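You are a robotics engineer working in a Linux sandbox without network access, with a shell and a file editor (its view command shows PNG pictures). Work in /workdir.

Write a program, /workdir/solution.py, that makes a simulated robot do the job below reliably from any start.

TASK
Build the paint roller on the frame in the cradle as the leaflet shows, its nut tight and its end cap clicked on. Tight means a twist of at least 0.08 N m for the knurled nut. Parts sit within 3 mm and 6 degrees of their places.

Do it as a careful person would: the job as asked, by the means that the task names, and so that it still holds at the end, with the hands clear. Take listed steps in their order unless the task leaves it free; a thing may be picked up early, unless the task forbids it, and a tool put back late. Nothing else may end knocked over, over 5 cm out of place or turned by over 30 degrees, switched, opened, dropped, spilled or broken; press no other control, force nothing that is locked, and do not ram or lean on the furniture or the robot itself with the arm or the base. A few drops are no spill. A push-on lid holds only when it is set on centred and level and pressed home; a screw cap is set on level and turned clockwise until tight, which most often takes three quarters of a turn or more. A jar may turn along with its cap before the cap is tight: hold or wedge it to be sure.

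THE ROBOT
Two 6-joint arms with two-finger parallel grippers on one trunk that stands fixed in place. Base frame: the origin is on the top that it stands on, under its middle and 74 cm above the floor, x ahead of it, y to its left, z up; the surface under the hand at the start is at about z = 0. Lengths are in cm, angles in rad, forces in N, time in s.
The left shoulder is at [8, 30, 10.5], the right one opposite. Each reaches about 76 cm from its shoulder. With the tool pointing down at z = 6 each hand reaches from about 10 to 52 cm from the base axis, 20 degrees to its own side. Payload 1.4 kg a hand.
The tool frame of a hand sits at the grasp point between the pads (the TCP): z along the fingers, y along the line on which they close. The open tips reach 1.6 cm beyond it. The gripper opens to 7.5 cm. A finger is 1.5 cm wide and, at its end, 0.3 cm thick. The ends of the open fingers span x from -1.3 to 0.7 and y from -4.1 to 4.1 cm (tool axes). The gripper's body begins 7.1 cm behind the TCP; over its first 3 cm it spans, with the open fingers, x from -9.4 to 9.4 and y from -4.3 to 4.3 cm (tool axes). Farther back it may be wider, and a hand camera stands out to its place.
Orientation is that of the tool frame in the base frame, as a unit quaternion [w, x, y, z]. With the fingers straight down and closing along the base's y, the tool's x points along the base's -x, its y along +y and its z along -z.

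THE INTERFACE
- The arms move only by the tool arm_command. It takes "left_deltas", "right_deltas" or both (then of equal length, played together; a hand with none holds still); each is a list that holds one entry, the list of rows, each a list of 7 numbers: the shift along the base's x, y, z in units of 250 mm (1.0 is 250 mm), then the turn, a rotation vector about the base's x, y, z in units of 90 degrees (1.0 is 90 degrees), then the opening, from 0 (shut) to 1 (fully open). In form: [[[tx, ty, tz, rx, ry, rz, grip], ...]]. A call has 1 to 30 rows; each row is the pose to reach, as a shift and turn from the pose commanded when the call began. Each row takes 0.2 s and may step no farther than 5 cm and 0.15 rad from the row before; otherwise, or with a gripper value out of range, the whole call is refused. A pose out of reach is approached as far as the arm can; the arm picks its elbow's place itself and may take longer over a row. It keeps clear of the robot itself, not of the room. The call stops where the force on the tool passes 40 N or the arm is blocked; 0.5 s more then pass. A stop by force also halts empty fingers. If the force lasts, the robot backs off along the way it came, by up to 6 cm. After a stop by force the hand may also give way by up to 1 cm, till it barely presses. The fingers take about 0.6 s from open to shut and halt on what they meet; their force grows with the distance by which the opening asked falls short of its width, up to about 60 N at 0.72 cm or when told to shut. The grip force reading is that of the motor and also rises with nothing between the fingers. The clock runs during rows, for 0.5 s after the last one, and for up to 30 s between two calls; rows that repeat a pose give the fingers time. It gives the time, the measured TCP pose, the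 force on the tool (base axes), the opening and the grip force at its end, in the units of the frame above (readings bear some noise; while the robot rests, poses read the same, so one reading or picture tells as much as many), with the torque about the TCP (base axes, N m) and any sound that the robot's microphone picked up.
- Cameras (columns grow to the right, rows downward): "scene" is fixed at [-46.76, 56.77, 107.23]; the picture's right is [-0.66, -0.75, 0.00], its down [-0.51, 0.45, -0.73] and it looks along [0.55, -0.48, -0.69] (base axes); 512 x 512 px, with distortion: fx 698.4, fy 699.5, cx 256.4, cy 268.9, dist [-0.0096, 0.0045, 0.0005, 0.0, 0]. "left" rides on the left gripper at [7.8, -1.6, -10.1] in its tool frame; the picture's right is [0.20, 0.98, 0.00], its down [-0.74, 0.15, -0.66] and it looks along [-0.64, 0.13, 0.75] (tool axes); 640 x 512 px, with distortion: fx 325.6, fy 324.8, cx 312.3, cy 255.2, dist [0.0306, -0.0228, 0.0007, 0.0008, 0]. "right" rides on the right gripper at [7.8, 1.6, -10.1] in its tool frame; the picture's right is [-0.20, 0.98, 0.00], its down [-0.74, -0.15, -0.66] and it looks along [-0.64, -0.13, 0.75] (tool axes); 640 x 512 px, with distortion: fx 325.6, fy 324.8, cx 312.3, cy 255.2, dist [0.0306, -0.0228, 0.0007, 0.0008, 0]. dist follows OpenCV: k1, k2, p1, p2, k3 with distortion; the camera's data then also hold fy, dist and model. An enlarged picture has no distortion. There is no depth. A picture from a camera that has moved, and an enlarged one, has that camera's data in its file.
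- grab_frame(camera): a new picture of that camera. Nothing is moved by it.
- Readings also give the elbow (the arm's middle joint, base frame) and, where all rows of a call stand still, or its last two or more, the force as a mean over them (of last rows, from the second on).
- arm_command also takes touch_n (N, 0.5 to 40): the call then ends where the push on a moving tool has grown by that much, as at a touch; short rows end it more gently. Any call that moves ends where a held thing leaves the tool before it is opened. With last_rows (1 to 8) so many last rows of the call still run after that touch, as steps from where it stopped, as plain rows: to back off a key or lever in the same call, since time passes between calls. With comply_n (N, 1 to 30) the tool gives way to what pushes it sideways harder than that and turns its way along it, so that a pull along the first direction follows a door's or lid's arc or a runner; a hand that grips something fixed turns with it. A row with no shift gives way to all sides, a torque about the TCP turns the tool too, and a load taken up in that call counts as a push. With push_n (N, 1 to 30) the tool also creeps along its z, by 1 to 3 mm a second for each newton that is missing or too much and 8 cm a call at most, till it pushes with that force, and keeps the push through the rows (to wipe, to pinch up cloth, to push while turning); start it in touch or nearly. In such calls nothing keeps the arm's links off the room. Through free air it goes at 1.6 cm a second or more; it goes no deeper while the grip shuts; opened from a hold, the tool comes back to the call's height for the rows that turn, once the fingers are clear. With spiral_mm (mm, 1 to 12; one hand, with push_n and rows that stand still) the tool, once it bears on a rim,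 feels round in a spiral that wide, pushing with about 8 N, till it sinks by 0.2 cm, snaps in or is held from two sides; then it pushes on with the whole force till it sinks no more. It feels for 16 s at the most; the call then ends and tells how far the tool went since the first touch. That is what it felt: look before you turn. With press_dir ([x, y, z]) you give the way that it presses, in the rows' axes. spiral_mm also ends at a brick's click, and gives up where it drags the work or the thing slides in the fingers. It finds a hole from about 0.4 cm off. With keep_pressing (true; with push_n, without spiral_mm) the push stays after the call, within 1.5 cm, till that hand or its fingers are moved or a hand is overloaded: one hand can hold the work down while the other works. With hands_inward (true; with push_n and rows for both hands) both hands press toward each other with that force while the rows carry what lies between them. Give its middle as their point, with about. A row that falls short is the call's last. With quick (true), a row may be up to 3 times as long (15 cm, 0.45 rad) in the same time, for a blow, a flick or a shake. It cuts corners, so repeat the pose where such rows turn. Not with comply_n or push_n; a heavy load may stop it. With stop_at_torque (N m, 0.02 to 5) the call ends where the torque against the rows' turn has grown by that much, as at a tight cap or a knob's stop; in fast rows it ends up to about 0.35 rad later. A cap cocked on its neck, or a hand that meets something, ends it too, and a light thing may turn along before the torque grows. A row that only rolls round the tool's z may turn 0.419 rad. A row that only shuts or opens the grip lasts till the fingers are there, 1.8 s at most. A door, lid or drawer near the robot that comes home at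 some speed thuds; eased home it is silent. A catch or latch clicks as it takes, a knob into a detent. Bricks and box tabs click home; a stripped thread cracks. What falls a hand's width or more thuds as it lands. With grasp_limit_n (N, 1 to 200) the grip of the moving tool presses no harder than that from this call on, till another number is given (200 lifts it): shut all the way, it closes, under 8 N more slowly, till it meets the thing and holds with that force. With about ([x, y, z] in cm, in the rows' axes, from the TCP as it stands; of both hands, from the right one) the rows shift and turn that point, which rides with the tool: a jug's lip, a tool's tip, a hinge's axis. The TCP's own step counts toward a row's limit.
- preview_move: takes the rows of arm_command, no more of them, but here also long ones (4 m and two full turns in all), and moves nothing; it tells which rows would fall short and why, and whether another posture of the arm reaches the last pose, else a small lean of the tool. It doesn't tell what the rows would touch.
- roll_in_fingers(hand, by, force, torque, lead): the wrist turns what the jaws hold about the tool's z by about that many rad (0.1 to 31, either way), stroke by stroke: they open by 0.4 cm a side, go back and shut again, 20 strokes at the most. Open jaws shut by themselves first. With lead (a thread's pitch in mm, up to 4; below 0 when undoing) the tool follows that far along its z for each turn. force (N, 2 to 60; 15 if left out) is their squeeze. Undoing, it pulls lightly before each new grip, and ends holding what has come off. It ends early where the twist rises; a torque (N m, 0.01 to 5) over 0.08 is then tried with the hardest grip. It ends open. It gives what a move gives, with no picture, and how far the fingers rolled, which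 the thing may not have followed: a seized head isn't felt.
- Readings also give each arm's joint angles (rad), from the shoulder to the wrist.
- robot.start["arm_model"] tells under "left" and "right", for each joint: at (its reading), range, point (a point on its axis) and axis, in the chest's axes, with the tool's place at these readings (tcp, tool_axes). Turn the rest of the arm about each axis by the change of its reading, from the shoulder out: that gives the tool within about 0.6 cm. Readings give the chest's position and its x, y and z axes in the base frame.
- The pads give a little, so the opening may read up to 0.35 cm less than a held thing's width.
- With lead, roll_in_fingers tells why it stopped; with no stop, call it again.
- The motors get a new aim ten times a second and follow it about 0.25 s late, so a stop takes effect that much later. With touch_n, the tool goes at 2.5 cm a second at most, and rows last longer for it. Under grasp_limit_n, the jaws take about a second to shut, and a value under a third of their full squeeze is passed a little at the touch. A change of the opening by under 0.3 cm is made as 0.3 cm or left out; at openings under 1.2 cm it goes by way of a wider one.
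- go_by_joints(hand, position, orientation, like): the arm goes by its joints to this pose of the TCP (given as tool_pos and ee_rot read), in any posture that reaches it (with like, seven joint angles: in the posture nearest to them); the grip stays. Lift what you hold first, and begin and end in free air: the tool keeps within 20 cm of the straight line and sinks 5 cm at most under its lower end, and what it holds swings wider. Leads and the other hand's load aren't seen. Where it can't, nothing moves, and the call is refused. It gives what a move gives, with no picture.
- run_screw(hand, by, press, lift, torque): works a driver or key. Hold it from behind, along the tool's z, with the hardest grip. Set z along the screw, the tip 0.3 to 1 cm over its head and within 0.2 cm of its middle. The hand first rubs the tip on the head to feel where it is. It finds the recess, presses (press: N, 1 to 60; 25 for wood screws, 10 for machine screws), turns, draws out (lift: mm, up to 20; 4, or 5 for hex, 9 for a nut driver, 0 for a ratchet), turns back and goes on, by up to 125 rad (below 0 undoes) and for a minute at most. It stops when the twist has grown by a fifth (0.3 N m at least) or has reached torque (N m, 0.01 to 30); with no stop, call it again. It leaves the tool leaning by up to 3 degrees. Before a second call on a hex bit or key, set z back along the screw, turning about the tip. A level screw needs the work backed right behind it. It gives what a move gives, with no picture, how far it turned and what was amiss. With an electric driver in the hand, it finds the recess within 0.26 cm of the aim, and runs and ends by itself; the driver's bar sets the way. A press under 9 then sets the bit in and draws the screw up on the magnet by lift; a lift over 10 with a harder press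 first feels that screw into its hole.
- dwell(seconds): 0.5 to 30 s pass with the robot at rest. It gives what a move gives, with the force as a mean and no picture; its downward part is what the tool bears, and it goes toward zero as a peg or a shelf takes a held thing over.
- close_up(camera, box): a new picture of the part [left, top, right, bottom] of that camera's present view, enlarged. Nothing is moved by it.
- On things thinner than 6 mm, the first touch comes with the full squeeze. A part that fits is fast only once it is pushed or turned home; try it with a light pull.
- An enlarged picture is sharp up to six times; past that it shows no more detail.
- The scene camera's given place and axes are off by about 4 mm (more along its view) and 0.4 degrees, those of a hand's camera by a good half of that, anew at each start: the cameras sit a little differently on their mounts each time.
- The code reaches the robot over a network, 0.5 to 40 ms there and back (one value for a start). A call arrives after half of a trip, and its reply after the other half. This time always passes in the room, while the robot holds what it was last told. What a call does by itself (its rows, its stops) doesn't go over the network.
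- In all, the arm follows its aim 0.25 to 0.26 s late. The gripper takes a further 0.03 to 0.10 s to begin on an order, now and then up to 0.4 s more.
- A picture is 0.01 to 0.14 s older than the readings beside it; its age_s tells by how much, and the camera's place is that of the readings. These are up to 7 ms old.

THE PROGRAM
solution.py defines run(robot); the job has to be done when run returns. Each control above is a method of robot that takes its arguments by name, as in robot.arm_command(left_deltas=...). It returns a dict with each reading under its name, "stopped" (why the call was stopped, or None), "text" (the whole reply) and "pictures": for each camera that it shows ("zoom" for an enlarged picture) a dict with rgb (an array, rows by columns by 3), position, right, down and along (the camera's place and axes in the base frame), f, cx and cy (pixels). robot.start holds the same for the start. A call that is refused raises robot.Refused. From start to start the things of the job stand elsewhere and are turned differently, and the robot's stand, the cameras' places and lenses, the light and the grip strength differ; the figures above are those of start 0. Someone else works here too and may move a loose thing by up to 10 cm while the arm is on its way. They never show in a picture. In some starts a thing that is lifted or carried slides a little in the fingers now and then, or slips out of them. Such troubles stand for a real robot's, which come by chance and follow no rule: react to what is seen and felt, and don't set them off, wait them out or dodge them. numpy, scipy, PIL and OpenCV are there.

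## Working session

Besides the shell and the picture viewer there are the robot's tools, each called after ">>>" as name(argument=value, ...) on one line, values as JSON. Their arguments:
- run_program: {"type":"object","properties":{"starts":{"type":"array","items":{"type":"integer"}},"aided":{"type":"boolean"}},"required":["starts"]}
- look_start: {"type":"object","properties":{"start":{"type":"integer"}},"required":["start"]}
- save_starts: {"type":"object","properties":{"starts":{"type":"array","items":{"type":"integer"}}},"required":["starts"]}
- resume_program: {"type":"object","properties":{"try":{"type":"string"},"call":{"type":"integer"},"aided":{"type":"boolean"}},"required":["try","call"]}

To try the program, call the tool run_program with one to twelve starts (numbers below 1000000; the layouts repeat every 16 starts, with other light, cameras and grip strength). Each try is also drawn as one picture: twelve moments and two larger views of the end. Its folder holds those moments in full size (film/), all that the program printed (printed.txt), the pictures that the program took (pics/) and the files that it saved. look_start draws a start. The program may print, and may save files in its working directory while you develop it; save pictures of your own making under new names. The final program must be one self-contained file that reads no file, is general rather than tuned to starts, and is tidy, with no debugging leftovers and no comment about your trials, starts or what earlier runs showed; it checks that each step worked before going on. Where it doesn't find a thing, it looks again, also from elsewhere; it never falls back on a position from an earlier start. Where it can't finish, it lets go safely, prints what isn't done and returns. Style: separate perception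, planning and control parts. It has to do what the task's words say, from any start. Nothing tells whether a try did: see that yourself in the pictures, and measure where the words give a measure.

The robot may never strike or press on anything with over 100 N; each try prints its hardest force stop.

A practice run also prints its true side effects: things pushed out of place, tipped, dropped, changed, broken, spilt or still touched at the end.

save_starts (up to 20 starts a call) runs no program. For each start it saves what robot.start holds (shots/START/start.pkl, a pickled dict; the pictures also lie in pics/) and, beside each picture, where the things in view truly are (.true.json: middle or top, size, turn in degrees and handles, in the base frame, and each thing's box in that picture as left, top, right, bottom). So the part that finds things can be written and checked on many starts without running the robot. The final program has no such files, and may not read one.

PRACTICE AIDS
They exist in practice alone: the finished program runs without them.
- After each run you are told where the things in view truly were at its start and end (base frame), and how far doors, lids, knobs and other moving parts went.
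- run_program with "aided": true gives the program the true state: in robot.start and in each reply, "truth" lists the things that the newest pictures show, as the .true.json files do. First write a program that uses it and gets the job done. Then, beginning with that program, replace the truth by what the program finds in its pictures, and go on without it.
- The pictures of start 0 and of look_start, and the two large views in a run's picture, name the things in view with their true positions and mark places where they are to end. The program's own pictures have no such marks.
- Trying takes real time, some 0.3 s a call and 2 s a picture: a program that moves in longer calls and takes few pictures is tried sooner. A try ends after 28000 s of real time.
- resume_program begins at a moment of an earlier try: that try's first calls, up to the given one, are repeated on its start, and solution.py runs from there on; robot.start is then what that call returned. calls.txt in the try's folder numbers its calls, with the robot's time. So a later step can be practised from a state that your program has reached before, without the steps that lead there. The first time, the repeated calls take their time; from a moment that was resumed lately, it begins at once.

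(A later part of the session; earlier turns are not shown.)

View /tmp/a.png

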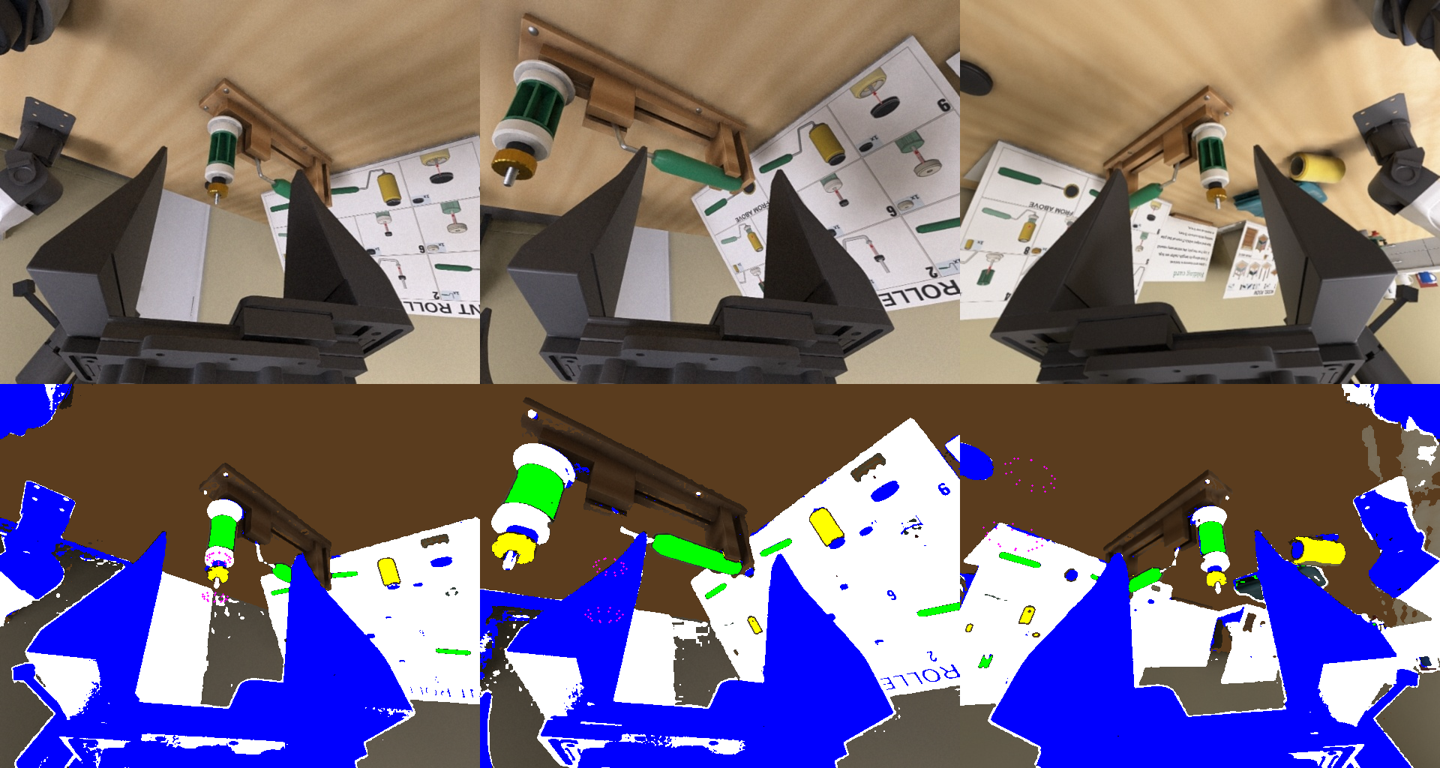

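```bash
cd /workdir && wc -l dev/*.py && cat dev/p0_geometry.py dev/p1_kin.py
```

```text
    33 dev/base0.py
     5 dev/build.py
    41 dev/c1.py
    41 dev/c2.py
    11 dev/cmp.py
    18 dev/collect.py
    17 dev/db.py
    70 dev/dv.py
    37 dev/f2.py
    14 dev/h1.py
    39 dev/k1.py
    79 dev/log.py
    11 dev/m1.py
    13 dev/m10.py
    25 dev/m2.py
    24 dev/m3.py
    20 dev/m4.py
    10 dev/m5.py
    21 dev/m6.py
    23 dev/m7.py
    15 dev/m8.py
    18 dev/m9.py
    14 dev/mont.py
   168 dev/p0_geometry.py
   105 dev/p1_kin.py
   230 dev/p2_vision.py
   104 dev/p3_models.py
   187 dev/p4_bench.py
    96 dev/p5_observer.py
   206 dev/p6_planning.py
   183 dev/p7_control.py
   325 dev/p8_job.py
    10 dev/r.py
    21 dev/s1.py
    18 dev/show.py
    12 dev/st.py
    15 dev/st2.py
    14 dev/st3.py
     8 dev/sub.py
    75 dev/t1.py
   139 dev/t2.py
  2515 total
import functools
import heapq
import itertools
import math

import cv2
import numpy as np
from scipy.spatial import ConvexHull
from scipy.spatial.transform import Rotation

# ======================================================================================
# Geometry.  Lengths are in cm, angles in rad, poses are 4 x 4 matrices.
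# ======================================================================================

DEG = math.pi / 180
QUARTER = math.pi / 2
EX, EY, EZ = np.eye(3)


def pose(position=(0, 0, 0), rotation=None):
    matrix = np.eye(4)
    matrix[:3, 3] = position
    if rotation is not None:
        matrix[:3, :3] = rotation
    return matrix


def raised(height):
    return pose(height * EZ)


def turn(vector):
    return cv2.Rodrigues(np.asarray(vector, float))[0]


def turn_vector(rotation):
    return Rotation.from_matrix(rotation).as_rotvec()


def turn_onto(a, b):
    """The shortest rotation that takes direction a to direction b."""
    axis = np.cross(a, b)
    return turn(unit(axis) * math.atan2(np.linalg.norm(axis), np.dot(a, b)))


def twist(x):
    """The pose of six numbers: a shift and a rotation vector."""
    return pose(x[:3], turn(x[3:]))


def untwist(matrix):
    return np.r_[matrix[:3, 3], turn_vector(matrix[:3, :3])]


def inverse(matrix):
    return pose(-matrix[:3, :3].T @ matrix[:3, 3], matrix[:3, :3].T)


def carry(matrix, points):
    return np.asarray(points, float) @ matrix[:3, :3].T + matrix[:3, 3]


def carry_twists(matrix, twists):
    """Twists, as columns, given anew in the frame in which theirs has this pose."""
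    turns = matrix[:3, :3] @ twists[3:]
    return np.vstack([matrix[:3, :3] @ twists[:3] + np.cross(matrix[:3, 3], turns.T).T, turns])


def unit(vectors):
    vectors = np.asarray(vectors, float)
    return vectors / np.maximum(np.linalg.norm(vectors, axis=-1, keepdims=True), 1e-12)


def angle_between(a, b):
    return math.atan2(np.linalg.norm(np.cross(a, b)), np.dot(a, b))


def ring(radius, height, count):
    a = (np.arange(count) + 0.5) * 2 * math.pi / count
    return np.c_[radius * np.cos(a), radius * np.sin(a), np.full(count, float(height))]


class Hull:
    """A convex solid."""

    def __init__(self, corners):
        self.corners = np.asarray(corners, float)
        planes = ConvexHull(self.corners).equations
        _, distinct = np.unique(planes.round(5), axis=0, return_index=True)
        self.normals, self.offsets = planes[distinct, :3], planes[distinct, 3]

    def clearance(self, points):
        """About how far outside the points lie; below zero inside."""
        return (points @ self.normals.T + self.offsets).max(-1)

    def hides(self, eye, points, margin):
        """Which sight lines from the eye pass through the solid, grown by the margin."""
        start = self.normals @ eye + self.offsets - margin
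        rate = (points - eye) @ self.normals.T
        crossing = -start / np.where(np.abs(rate) < 1e-9, 1e-9, rate)
        enter = np.where(rate < 0, crossing, 0).max(1)
        leave = np.where(rate >= 0, crossing, 1).min(1)
        return np.maximum(enter, 0) < np.minimum(leave, 1)


class Shape:
    """A rigid thing as the edges that a camera sees of it and the solids that hide them."""

    def __init__(self):
        self.solids, self.lines, self.circles, self.cones = [], [], [], []

    def box(self, xs, ys, zs):
        self.solids.append(Hull([[x, y, z] for x in xs for y in ys for z in zs]))
        self.lines += [((xs[0], y, z), (xs[1], y, z)) for y in ys for z in zs]
        self.lines += [((x, ys[0], z), (x, ys[1], z)) for x in xs for z in zs]
        self.lines += [((x, y, zs[0]), (x, y, zs[1])) for x in xs for y in ys]
        return self

    def solid(self, corners, lines=()):
        """A convex body; lines lists the pairs of its corners that edges join."""
        self.solids.append(Hull(corners))
        self.lines += [(corners[a], corners[b]) for a, b in lines]
        return self

    def lathe(self, profile, origin=(0, 0, 0), axis=EZ, rims=None):
        """A convex body of revolution from (radius, height) pairs; rims picks its sharp ones."""
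        frame = pose(origin, turn_onto(EZ, unit(axis)))
        self.solids.append(Hull(carry(frame, np.vstack([ring(r, h, 24) for r, h in profile]))))
        self.cones += [(frame, a, b) for a, b in zip(profile, profile[1:])]
        self.circles += [(frame, *profile[i]) for i in (range(len(profile)) if rims is None else rims)]
        return self

    def circle(self, radius, height):
        self.circles.append((np.eye(4), radius, height))
        return self

    def limbs(self, eye):
        """The straight outlines of the round bodies, as seen from the eye."""
        for frame, (r0, h0), (r1, h1) in self.cones:
            x, y, z = carry(inverse(frame), eye)
            cosine = (r0 + (r1 - r0) * (z - h0) / (h1 - h0)) / max(math.hypot(x, y), 1e-6)
            if abs(cosine) < 1:
                for side in (-1, 1):
                    a = math.atan2(y, x) + side * math.acos(cosine)
                    yield carry(frame, [[r * math.cos(a), r * math.sin(a), h] for r, h in ((r0, h0), (r1, h1))])

    def edges(self, eye, step):
        """Points on the visible edges, about one step apart, and the edges' directions there."""
        points, tangents = [], []
        for a, b in self.lines + list(self.limbs(eye)):
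            span = np.subtract(b, a)
            count = round(np.linalg.norm(span) / step)
            if count:
                points.append(a + np.outer((np.arange(count) + 0.5) / count, span))
                tangents.append(np.tile(unit(span), (count, 1)))
        for frame, radius, height in self.circles:
            around = ring(radius, height, max(10, int(2 * math.pi * radius / step)))
            points.append(carry(frame, around))
            tangents.append(unit(np.cross(EZ, around)) @ frame[:3, :3].T)
        points, tangents = np.vstack(points), np.vstack(tangents)
        seen = ~self.hides(eye, points, -0.008)
        return points[seen], tangents[seen]

    def hides(self, eye, points, margin):
        hidden = np.zeros(len(points), bool)
        for solid in self.solids:
            hidden |= solid.hides(eye, points, margin)
        return hidden


class Chain:
    """An arm's joints, from the model that the robot gives."""

    def __init__(self, model, chest):
        self.real = [i for i, axis in enumerate(model["axis"]) if np.linalg.norm(axis) > 0.5]
        self.axes = unit(np.array(model["axis"])[self.real]) @ chest[:3, :3].T
        self.points = carry(chest, np.array(model["point"])[self.real])
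        self.home = np.array(model["at"])[self.real]
        self.limits = np.array(model["range"])[self.real]
        self.tool = chest @ pose(model["tcp"], Rotation.from_matrix(np.transpose(model["tool_axes"])).as_matrix())
        self.foot = self.points[0, :2]

    def forward(self, angles):
        """The tool's pose, and each joint's axis and a point on it."""
        moved, axes, points = np.eye(4), [], []
        for axis, point, angle in zip(self.axes, self.points, angles - self.home):
            axes.append(moved[:3, :3] @ axis)
            points.append(carry(moved, point))
            rotation = turn(axis * angle)
            moved = moved @ pose(point - rotation @ point, rotation)
        return moved @ self.tool, np.array(axes), np.array(points)

    def jacobian(self, angles):
        """The tool's pose, and its twist in its own axes per radian of each joint."""
        tool, axes, points = self.forward(angles)
        return tool, np.c_[np.cross(axes, tool[:3, 3] - points) @ tool[:3, :3], axes @ tool[:3, :3]].T

    def solve(self, target, near=None):
        """The joint angles for a tool pose, whatever the limits; None if it is too far."""
        if near is None:
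            near = self.home.copy()
            bearing = self.bearing(target[:3, 3])
            near[0] += bearing * self.axes[0, 2]
            heading = math.atan2(-target[0, 1], target[1, 1])
            near[5] += math.remainder(heading - bearing, 2 * math.pi) * self.axes[5, 2]
        angles = np.array(near, float)
        for _ in range(20):
            tool, jacobian = self.jacobian(angles)
            miss = untwist(inverse(tool) @ target)
            if np.abs(miss).max() < 1e-4:
                return angles
            step = np.linalg.lstsq(jacobian, miss, rcond=None)[0]
            angles += step / max(1.0, np.abs(step).max() / 0.5)
        return None

    def margin(self, angles):
        """How far the joint nearest to its limit is from it."""
        if angles is None:
            return -math.pi
        return min((angles - self.limits[:, 0]).min(), (self.limits[:, 1] - angles).min())

    def limited(self, angles, margin=0.01):
        return np.clip(angles, self.limits[:, 0] + margin, self.limits[:, 1] - margin)

    def bearing(self, point):
        return math.atan2(point[1] - self.foot[1], point[0] - self.foot[0])


class PoseErrors:
    """Learns how an arm's true tool pose differs from the one that it reads.

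    The causes are offsets of the joints, their sag under load, and the place of the arm's foot.
    """

    SIGMAS = np.r_[np.array([1.5, 0.7, 0.7, 2, 2, 2]) * DEG, np.full(3, 0.9 * DEG), 1.2, 1.2, 0.6]
    NOISE = np.r_[np.full(3, 0.1), np.full(3, 0.3 * DEG)]

    def __init__(self, chain):
        self.chain = chain
        self.mean, self.covariance = np.zeros(len(self.SIGMAS)), np.diag(self.SIGMAS ** 2)
        self.rest, self.rest_angles = np.zeros(6), chain.home

    def _effects(self, angles):
        tool, jacobian = self.chain.jacobian(angles)
        _, axes, points = self.chain.forward(angles)
        hand = carry(tool, (-4, 0, -11))
        sag = [jacobian[:, j] * -np.cross(axes[j], hand - points[j])[2] / arm for j, arm in ((1, 35), (2, 25), (3, 10))]
        return np.c_[jacobian, np.transpose(sag), np.vstack([tool[:3, :3].T, np.zeros((3, 3))])]

    def error(self, angles):
        nearness = math.exp(-((angles - self.rest_angles) ** 2).sum())
        return twist(self._effects(angles) @ self.mean + nearness * self.rest)

    def spread(self, angles):
        """Twists of the tool of one standard deviation each."""
        effects = self._effects(angles)
        return np.linalg.cholesky(effects @ self.covariance @ effects.T + np.diag((2 * self.NOISE) ** 2))

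    def learn(self, angles, error):
        effects, seen = self._effects(angles), untwist(error)
        if np.abs(angles - self.rest_angles).max() > 0.08:
            gain = self.covariance @ effects.T @ np.linalg.inv(
                effects @ self.covariance @ effects.T + np.diag(self.NOISE ** 2))
            self.mean = self.mean + gain @ (seen - effects @ self.mean)
            self.covariance = self.covariance - gain @ effects @ self.covariance
            self.rest_angles = angles
        self.rest = seen - effects @ self.mean


def eased(steps):
    """Shares of a way that start and end slowly, for about that many even steps."""
    share = np.linspace(0, 1, math.ceil(1.2 * steps + 0.01) + 1)[1:]
    return share - 0.6 * np.sin(2 * math.pi * share) / (2 * math.pi)
```

```bash
cd /workdir && cat dev/p2_vision.py dev/p3_models.py
```

```text
# ======================================================================================
# Perception: pictures and the fitting of shapes to them
# ======================================================================================

class View:
    """One picture with its lens.

    camera is its pose, and doubt holds twists of that of one standard deviation each.
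    """

    ORIENTATIONS = 8

    def __init__(self, picture):
        self.rgb = np.asarray(picture["rgb"], np.float32)
        self.size = np.array(self.rgb.shape[1::-1])
        axes = np.array([picture["right"], picture["down"], picture["along"]], float).T
        self.camera = pose(picture["position"], Rotation.from_matrix(axes).as_matrix())
        self.focal = np.array([picture["f"], picture.get("fy", picture["f"])], float)
        self.centre = np.array([picture["cx"], picture["cy"]], float)
        self.distortion = np.asarray(picture.get("dist", np.zeros(5)), float)
        self.smooth = cv2.GaussianBlur(self.rgb, (0, 0), 0.7)
        self.doubt = np.diag([0.5, 0.5, 1.0, 0.5 * DEG, 0.5 * DEG, 0.5 * DEG])
        self.covers = []

    def doubt_of(self, placed):
        """The camera's doubt as twists of a thing that has this pose in the base frame."""
        return carry_twists(inverse(placed) @ self.camera, self.doubt)

    def pixels(self, points):
        """Where points, given in the camera's frame, show."""
        flat = points[..., :2] / np.maximum(points[..., 2:], 0.1)
        return self._distorted(flat) * self.focal + self.centre

    def sample(self, image, points):
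        """The image's values at points of the base frame, and which of these are in the picture."""
        seen = carry(inverse(self.camera), points)
        pixels = self.pixels(seen)
        column, row = np.moveaxis(np.clip(np.round(pixels), 0, self.size - 1).astype(int), -1, 0)
        return image[row, column], self.shows(pixels) & (seen[..., 2] > 2)

    def uncovered(self, points, covers, margin):
        """Which points of the base frame neither the view's own covers nor the given ones hide."""
        free = np.ones(len(points), bool)
        for shape, placed in [*((shape, self.camera @ placed) for shape, placed in self.covers), *covers]:
            back = inverse(placed)
            free &= ~shape.hides(carry(back, self.camera[:3, 3]), carry(back, points), margin)
        return free

    def _distorted(self, flat):
        k1, k2, p1, p2, _ = self.distortion
        x, y = flat[..., 0], flat[..., 1]
        r2 = np.minimum(x * x + y * y, 2.0)
        gain = 1 + k1 * r2 + k2 * r2 * r2
        return np.stack([x * gain + 2 * p1 * x * y + p2 * (r2 + 2 * x * x),
                         y * gain + 2 * p2 * x * y + p1 * (r2 + 2 * y * y)], -1)

    def shows(self, pixels, margin=0):
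        return ((pixels >= margin) & (pixels <= self.size - 1 - margin)).all(-1)

    def box_around(self, point, width):
        """The square of pixels that spans so many cm around a point in the camera's frame."""
        side = np.clip(round(width * self.focal[0] / max(point[2], 1)), 64, self.size.min())
        corner = np.clip(np.round(self.pixels(point) - side / 2), 0, self.size - side)
        return [*corner, *(corner + side)]

    def read(self, image, pixels):
        """The image's values at a two-dimensional array of pixels."""
        pixels = np.asarray(pixels, np.float32)
        return cv2.remap(image, pixels[..., 0], pixels[..., 1], cv2.INTER_LINEAR, borderMode=cv2.BORDER_REPLICATE)

    @functools.lru_cache(maxsize=5)
    def edge_map(self, blur):
        """Per direction, how near each pixel is to an edge that runs across that direction."""
        dx, dy = (cv2.Sobel(self.smooth, cv2.CV_32F, *order) / 8 for order in ((1, 0), (0, 1)))
        xx, yy, xy = (dx * dx).sum(2), (dy * dy).sum(2), (dx * dy).sum(2)
        strength = np.sqrt(np.hypot(xx - yy, 2 * xy))
        strength = strength / (cv2.GaussianBlur(strength, (0, 0), 3) + 3 * np.median(strength) + 1)
        direction = np.arctan2(2 * xy, xx - yy)
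        layers = []
        for k in range(self.ORIENTATIONS):
            agreement = np.maximum(np.cos(direction - 2 * math.pi * k / self.ORIENTATIONS), 0) ** 3
            layer = np.minimum(strength, 1) * agreement
            layer = cv2.dilate(layer, cv2.getStructuringElement(cv2.MORPH_ELLIPSE, (int(blur) // 2 * 2 + 1,) * 2))
            layers.append(cv2.GaussianBlur(layer, (0, 0), blur / 2))
        return np.stack(layers)

    def nearest_edges(self, pixels, normals, reach):
        """Along each normal, the distance to the likeliest edge and that edge's contrast."""
        spacing = 0.5 if reach < 8 else 1.0
        along = np.arange(-reach - 1.5, reach + 1.51, spacing)
        line = pixels[:, None] + along[None, :, None] * normals[:, None]
        sideways = normals[:, None, ::-1] * [1, -1]
        profile = sum(self.read(self.smooth, line + k * sideways) for k in (-1.5, 0, 1.5)) / 3
        lag = int(1 / spacing)
        slope = np.linalg.norm(profile[:, 2 * lag:] - profile[:, :-2 * lag], axis=2) / 2
        along = along[lag:-lag]
        before, here, after = slope[:, :-2], slope[:, 1:-1], slope[:, 2:]
        merit = np.sqrt(here) * np.exp(-(along[1:-1] / reach) ** 2) * ((here >= before) & (here > after))
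        rows, best = np.arange(len(pixels)), merit.argmax(1)
        before, here, after = before[rows, best], here[rows, best], after[rows, best]
        fraction = np.clip((after - before) / np.maximum(2 * (2 * here - before - after), 1e-6), -0.5, 0.5)
        return along[1:-1][best] + fraction * spacing, here * (merit[rows, best] > 0)


class Outline:
    """The edges of a shape that one view shows of it, for a pose of the shape in its camera's frame.

    covers lists (shape, pose in the camera's frame) of things that may stand in front.
    """

    def __init__(self, view, shape, placed, covers=(), spacing=5):
        self.view = view
        eye = inverse(placed)[:3, 3]
        step = spacing * max(np.linalg.norm(eye), 8) / view.focal[0]
        points, tangents = shape.edges(eye, step)
        seen = carry(placed, points)
        keep = (seen[:, 2] > 2) & view.shows(view.pixels(seen), 3)
        keep &= np.linalg.norm(np.cross(unit(points - eye), tangents), axis=1) > 0.25
        for cover, cover_placed in [*view.covers, *covers]:
            back = inverse(cover_placed)
            keep &= ~cover.hides(back[:3, 3], carry(back, seen), 0.08)
        self.points, self.tangents = points[keep], tangents[keep]

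    def drawn(self, placed):
        """The points' pixels and the edges' normals in the picture."""
        pixels = self.view.pixels(carry(placed, self.points))
        ahead = self.view.pixels(carry(placed, self.points + 0.02 * self.tangents))
        return pixels, unit(ahead - pixels)[:, ::-1] * [1, -1]

    def equations(self, placed, reach):
        """Edge misses in pixels, their change with a twist of the shape, and their weights."""
        pixels, normals = self.drawn(placed)
        miss, contrast = self.view.nearest_edges(pixels, normals, reach)
        x, y, z = carry(placed, self.points).T
        across = np.c_[normals, -(normals[:, 0] * x + normals[:, 1] * y) / z] * (self.view.focal[0] / z)[:, None]
        across = across @ placed[:3, :3]
        return miss, np.c_[across, np.cross(self.points, across)], np.clip((contrast - 1) / 4, 0, 1)

    def support(self, placed, tolerance):
        """The share of the points that lie on an edge of the picture."""
        if len(self.points) == 0:
            return 0.0
        miss, _, weight = self.equations(placed, 3 * tolerance)
        return float(np.mean((np.abs(miss) < tolerance) * np.minimum(2 * weight, 1)))


def refine(view, shape, guess, spread, reaches, covers=(), start=None):
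    """Draws a shape's pose onto the edges of a picture.

    guess is the expected pose in the camera's frame; the columns of spread are twists of the
    shape of one standard deviation each.  Returns the pose and the support that it finds.
    """
    placed = guess if start is None else start
    to_sigmas = np.linalg.pinv(spread)
    for reach in reaches:
        outline = Outline(view, shape, placed, covers)
        if len(outline.points) < 8:
            return placed, 0.0
        for _ in range(2):
            miss, jacobian, weight = outline.equations(placed, reach)
            jacobian = jacobian @ spread
            gone = to_sigmas @ untwist(inverse(guess) @ placed)
            change = np.zeros(len(gone))
            for scale in (reach / 2, reach / 3, reach / 4):
                trust = weight / (1 + ((miss - jacobian @ change) / scale) ** 2) ** 2 / scale ** 2 / 4
                normal = jacobian.T @ (jacobian * trust[:, None]) + np.eye(len(gone))
                change = np.linalg.solve(normal, jacobian.T @ (trust * miss) - gone)
            placed = placed @ twist(spread @ change)
    return placed, outline.support(placed, max(1.0, reaches[-1] / 2.5))


def search(view, shape, guess, spread, blurs, covers=(), patches=(), keep=3):
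    """The few poses near the guess that best match a picture's edges, found by sampling.

    patches lists (points of the shape, mask): the match gains where these lie on the mask.
    """
    outline = Outline(view, shape, guess, covers, spacing=10)
    if len(outline.points) < 8:
        return [guess]
    normals = outline.drawn(guess)[1]
    layer = np.round(np.arctan2(normals[:, 1], normals[:, 0]) / math.pi * view.ORIENTATIONS).astype(int) % view.ORIENTATIONS
    patches = [(points, 0.15 * cv2.GaussianBlur(mask.astype(np.float32), (0, 0), 2)) for points, mask in patches]
    random = np.random.default_rng(0)

    def lookup(samples, points):
        twists = samples @ spread.T
        turned = Rotation.from_rotvec(twists[:, 3:]).as_matrix()
        moved = points @ (guess[:3, :3] @ turned).transpose(0, 2, 1) + carry(guess, twists[:, :3])[:, None]
        pixels = np.clip(np.round(view.pixels(moved)), 0, view.size - 1).astype(int)
        return pixels[..., 1], pixels[..., 0]

    def merit(samples, blur):
        value = view.edge_map(blur)[(layer, *lookup(samples, outline.points))].mean(1)
        for points, image in patches:
            value += image[lookup(samples, points)].mean(1)
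        return value - 0.002 * (samples ** 2).sum(1)

    samples = random.normal(size=(3000, spread.shape[1])) * 1.2
    for blur in blurs:
        best = samples[np.argsort(-merit(samples, blur))[:40]]
        parents = best[random.integers(len(best), size=(3, 800))]
        samples = np.vstack([best, parents[0] + random.uniform(0.05, 0.6, (800, 1)) * (parents[1] - parents[2])])
    return [guess @ twist(spread @ x) for x in samples[np.argsort(-merit(samples, blurs[-1]))[:keep * 8:8]]]


def fit(view, shape, expected, spread, covers=(), patches=()):
    """A shape's pose in the base frame, found near the expected one, and its support in the picture."""
    to_camera = inverse(view.camera)
    guess, covers = to_camera @ expected, [(cover, to_camera @ placed) for cover, placed in covers]
    outline = Outline(view, shape, guess, covers, spacing=10)
    if len(outline.points) < 8:
        return expected, 0.0
    pixels = outline.drawn(guess)[0]
    doubt = math.sqrt(sum(((outline.drawn(guess @ twist(x))[0] - pixels) ** 2).mean() for x in spread.T))
    blurs = [blur for blur in (20, 12, 12, 8, 8, 5, 5) if blur < max(doubt, 6)] + [3]
    reaches = (8, 6, 4, 3.5) if view.focal[0] > 900 else (6, 4, 3, 2.5)
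    fits = [refine(view, shape, guess, spread, reaches, covers, start)
            for start in search(view, shape, guess, spread, blurs, covers, patches)]
    placed, support = max(fits, key=lambda found: found[1])
    return view.camera @ placed, support


def spread_about(frame, shift, angle):
    """Twists of one standard deviation along and about the axes of a frame, given in the shape's."""
    axes, origin = frame[:3, :3].T, frame[:3, 3]
    shifts = [np.r_[s * axis, 0, 0, 0] for s, axis in zip(np.broadcast_to(shift, 3), axes) if s]
    turns = [a * np.r_[np.cross(origin, axis), axis] for a, axis in zip(np.broadcast_to(angle, 3), axes) if a]
    return np.array(shifts + turns).T


# ======================================================================================
# Perception: what the hand, the cradle and the parts look like
# ======================================================================================

FULL_OPENING = 7.5
SPINDLE_TIP = 16.4
SHOULDER = 4.0
HANDLE = np.array([[x, y, 9.5] for x in np.arange(12.0, 22.0) for y in (-0.8, 0.8)])


def cradle_shape():
    """The cradle: the origin is on the table under the spindle, x along the frame's handle."""
    shape = Shape().box((-3.0, 24.1), (-2.98, 2.98), (0, 1.19))
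    for side in (-1, 1):
        ys = (side * 0.345, side * 1.58)
        shape.box((-1.21, 3.6), ys, (1.19, 2.98))
        shape.box((3.6, 7.77), ys, (1.19, 6.99))
        shape.box((7.77, 19.53), ys, (1.19, 2.98))
        shape.box((19.53, 21.5), (side * 1.355, side * 2.18), (8.155, 9.86))
    shape.box((19.53, 21.5), (-2.18, 2.18), (1.19, 8.155))
    return shape.box((23.09, 24.08), (-2.175, 2.175), (1.19, 9.87))


def frame_shape():
    """The frame's handle and its wire, in the cradle's axes."""
    shape = Shape().lathe([(0.79, 10.81), (1.3, 12.2), (1.3, 21.99), (0.9, 22.96)], (0, 0, 9.486), EX, rims=[0, 3])
    shape.lathe([(0.3, 7.49), (0.3, 10.81)], (0, 0, 9.486), EX, rims=[])
    return shape.lathe([(0.3, 0), (0.3, 7.67)], (4.56, 0, 2.4), (2.93, 0, 7.086), rims=[])


def hand_shape(opening):
    """The gripper in its tool frame; only the fingers' edges are drawn."""
    shape = Shape()
    tip = [(0.68, 0.012, 1.57), (-0.52, 0.012, 1.57), (0.68, 0.29, 1.57), (-0.52, 0.29, 1.57)]
    waist = [(-2.894, 0.078, -1.137), (0.68, 0.775, -1.137), (0.68, 0.078, -1.137), (-2.894, 0.5, -1.137)]
    knee = [(-4.5, 0.1, -2.7), (0.68, 1.425, -2.7), (0.68, 0.1, -2.7), (-4.5, 0.9, -2.7)]
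    root = [(-9.4, 0.2, -5.2), (0.68, 2.466, -5.2), (0.68, 0.2, -5.2), (-9.4, 1.5, -5.2)]
    for side in (-1, 1):
        for corners, lines in ((tip + waist, [(0, 1), (0, 2), (1, 4), (2, 5)]), (waist + knee, [(1, 5)]),
                               (knee + root, [(1, 5)])):
            shape.solid((np.array(corners) + [0, opening / 2, 0]) * [1, side, 1], lines)
        shape.solid([[x, side * (opening / 2 + y), z] for x in (-9.4, 0.7) for y in (0.2, 2.5) for z in (-8.7, -5.2)])
    shape.solid([[x, y, z] for x in (-9.5, 0.7) for y in (-4.3, 4.3) for z in (-8.7, -6.3)])
    return shape


def wrist_solids(camera):
    """What lies behind the palm: the motor, the wrist, and the camera with its stalk."""
    cube = np.array([[x, y, z] for x in (-1, 1) for y in (-1, 1) for z in (-1, 1)], float)
    back = camera[:3, 3] - camera[:3, 2]
    motor = np.vstack([ring(3.2, -8.7, 8), ring(4.5, -22, 8)]) - 4.3 * EX
    return [Hull(motor), Hull(back + 1.6 * cube @ camera[:3, :3].T), Hull(np.vstack([back + cube, cube + [-2, 0, -13]]))]


def disc(radius, bottom, top, lower_chamfer, upper_chamfer):
    """The profile of a cylinder with chamfered rims, as (radius, height) pairs."""
    profile = [(radius - lower_chamfer, bottom), (radius, bottom + lower_chamfer),
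               (radius, top - upper_chamfer), (radius - upper_chamfer, top)]
    return list(dict.fromkeys(profile))


class Kind:
    """A sort of part, made of round bodies; the origin is under its middle.

    fingertips: how high above that the fingers end; width: what they then close on;
    squeeze: their force; least_tilt: their slant, in degrees;
    entry: the height at which it has to be centred to go on; seat: its final one, unless it is stacked;
    proud: how far above its seat it rests before it is turned or pressed.
    """

    def __init__(self, name, colour, bodies, openings, fingertips, width,
                 squeeze=35, least_tilt=16, entry=SPINDLE_TIP, seat=None, proud=0.0, bias=-0.1):
        self.name, self.colour, self.fingertips, self.width = name, colour, fingertips, width
        self.squeeze, self.least_tilt, self.entry, self.seat, self.proud, self.bias = squeeze, least_tilt, entry, seat, proud, bias
        self.radius, self.height = np.vstack(bodies).max(0)
        self.tall = bool(self.height > 2 * self.radius)
        self.hull = Hull(np.vstack([ring(r, h, 10) for r, h in np.vstack(bodies)]))
        self.shape = Shape()
        for profile in bodies:
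            self.shape.lathe(profile)
        for radius in openings:
            self.shape.circle(radius, self.height)

    def resting(self, foot, heading=0.0, pitch=0.0):
        """The pose of such a part that stands on the table or, pitched by a quarter turn, lies there."""
        middle = foot + (self.radius if pitch else self.height / 2) * EZ
        return pose(middle, turn(heading * EZ) @ turn(pitch * EY)) @ raised(-self.height / 2)


COLLAR = Kind("collar", "black", [disc(0.9, 0, 0.9, 0.08, 0.08)], [0.415], 0.15, 1.8)
FLANGED_HUB = Kind("flanged hub", "white", [disc(2.4, 0, 0.4, 0.08, 0.08), disc(1.85, 0.4, 1.8, 0, 0.15)], [0.415], 0.6, 3.7, bias=0.1)
CAGE = Kind("cage", "green", [disc(1.8, 0, 0.25, 0.08, 0), disc(1.765, 0.25, 4.55, 0, 0), disc(1.8, 4.55, 4.8, 0, 0.08)],
            [0.415], 1.8, 3.6, least_tilt=19, bias=0)
PLAIN_HUB = Kind("plain hub", "white", [disc(1.85, 0, 1.4, 0.1, 0.2)], [0.415], 0.2, 3.7)
NUT = Kind("nut", "yellow", [disc(1.235, 0, 1.1, 0.08, 0.08)], [0.43], 0.15, 2.5, proud=0.65)
SLEEVE = Kind("sleeve", "yellow", [disc(2.8, 0, 10.2, 0.45, 0.45)], [2.0, 2.11], 4.2, 5.6,
              squeeze=15, least_tilt=25, entry=12.9, seat=5.2)
CAP = Kind("end cap", "black", [disc(2.3, 0, 0.8, 0.08, 0.1), [(2.215, 1.05), (1.6, 1.2)]], [], 0.15, 4.6, seat=15.5, proud=0.1)
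CRADLE = cradle_shape()
FRAME = frame_shape()
SPINDLE = Shape().lathe([(0.292, 14.0), (0.292, SPINDLE_TIP - 0.1), (0.2, SPINDLE_TIP)], rims=[0, 2])
SPINDLE.lathe([(0.302, SHOULDER), (0.302, 14.0)], rims=[])
```

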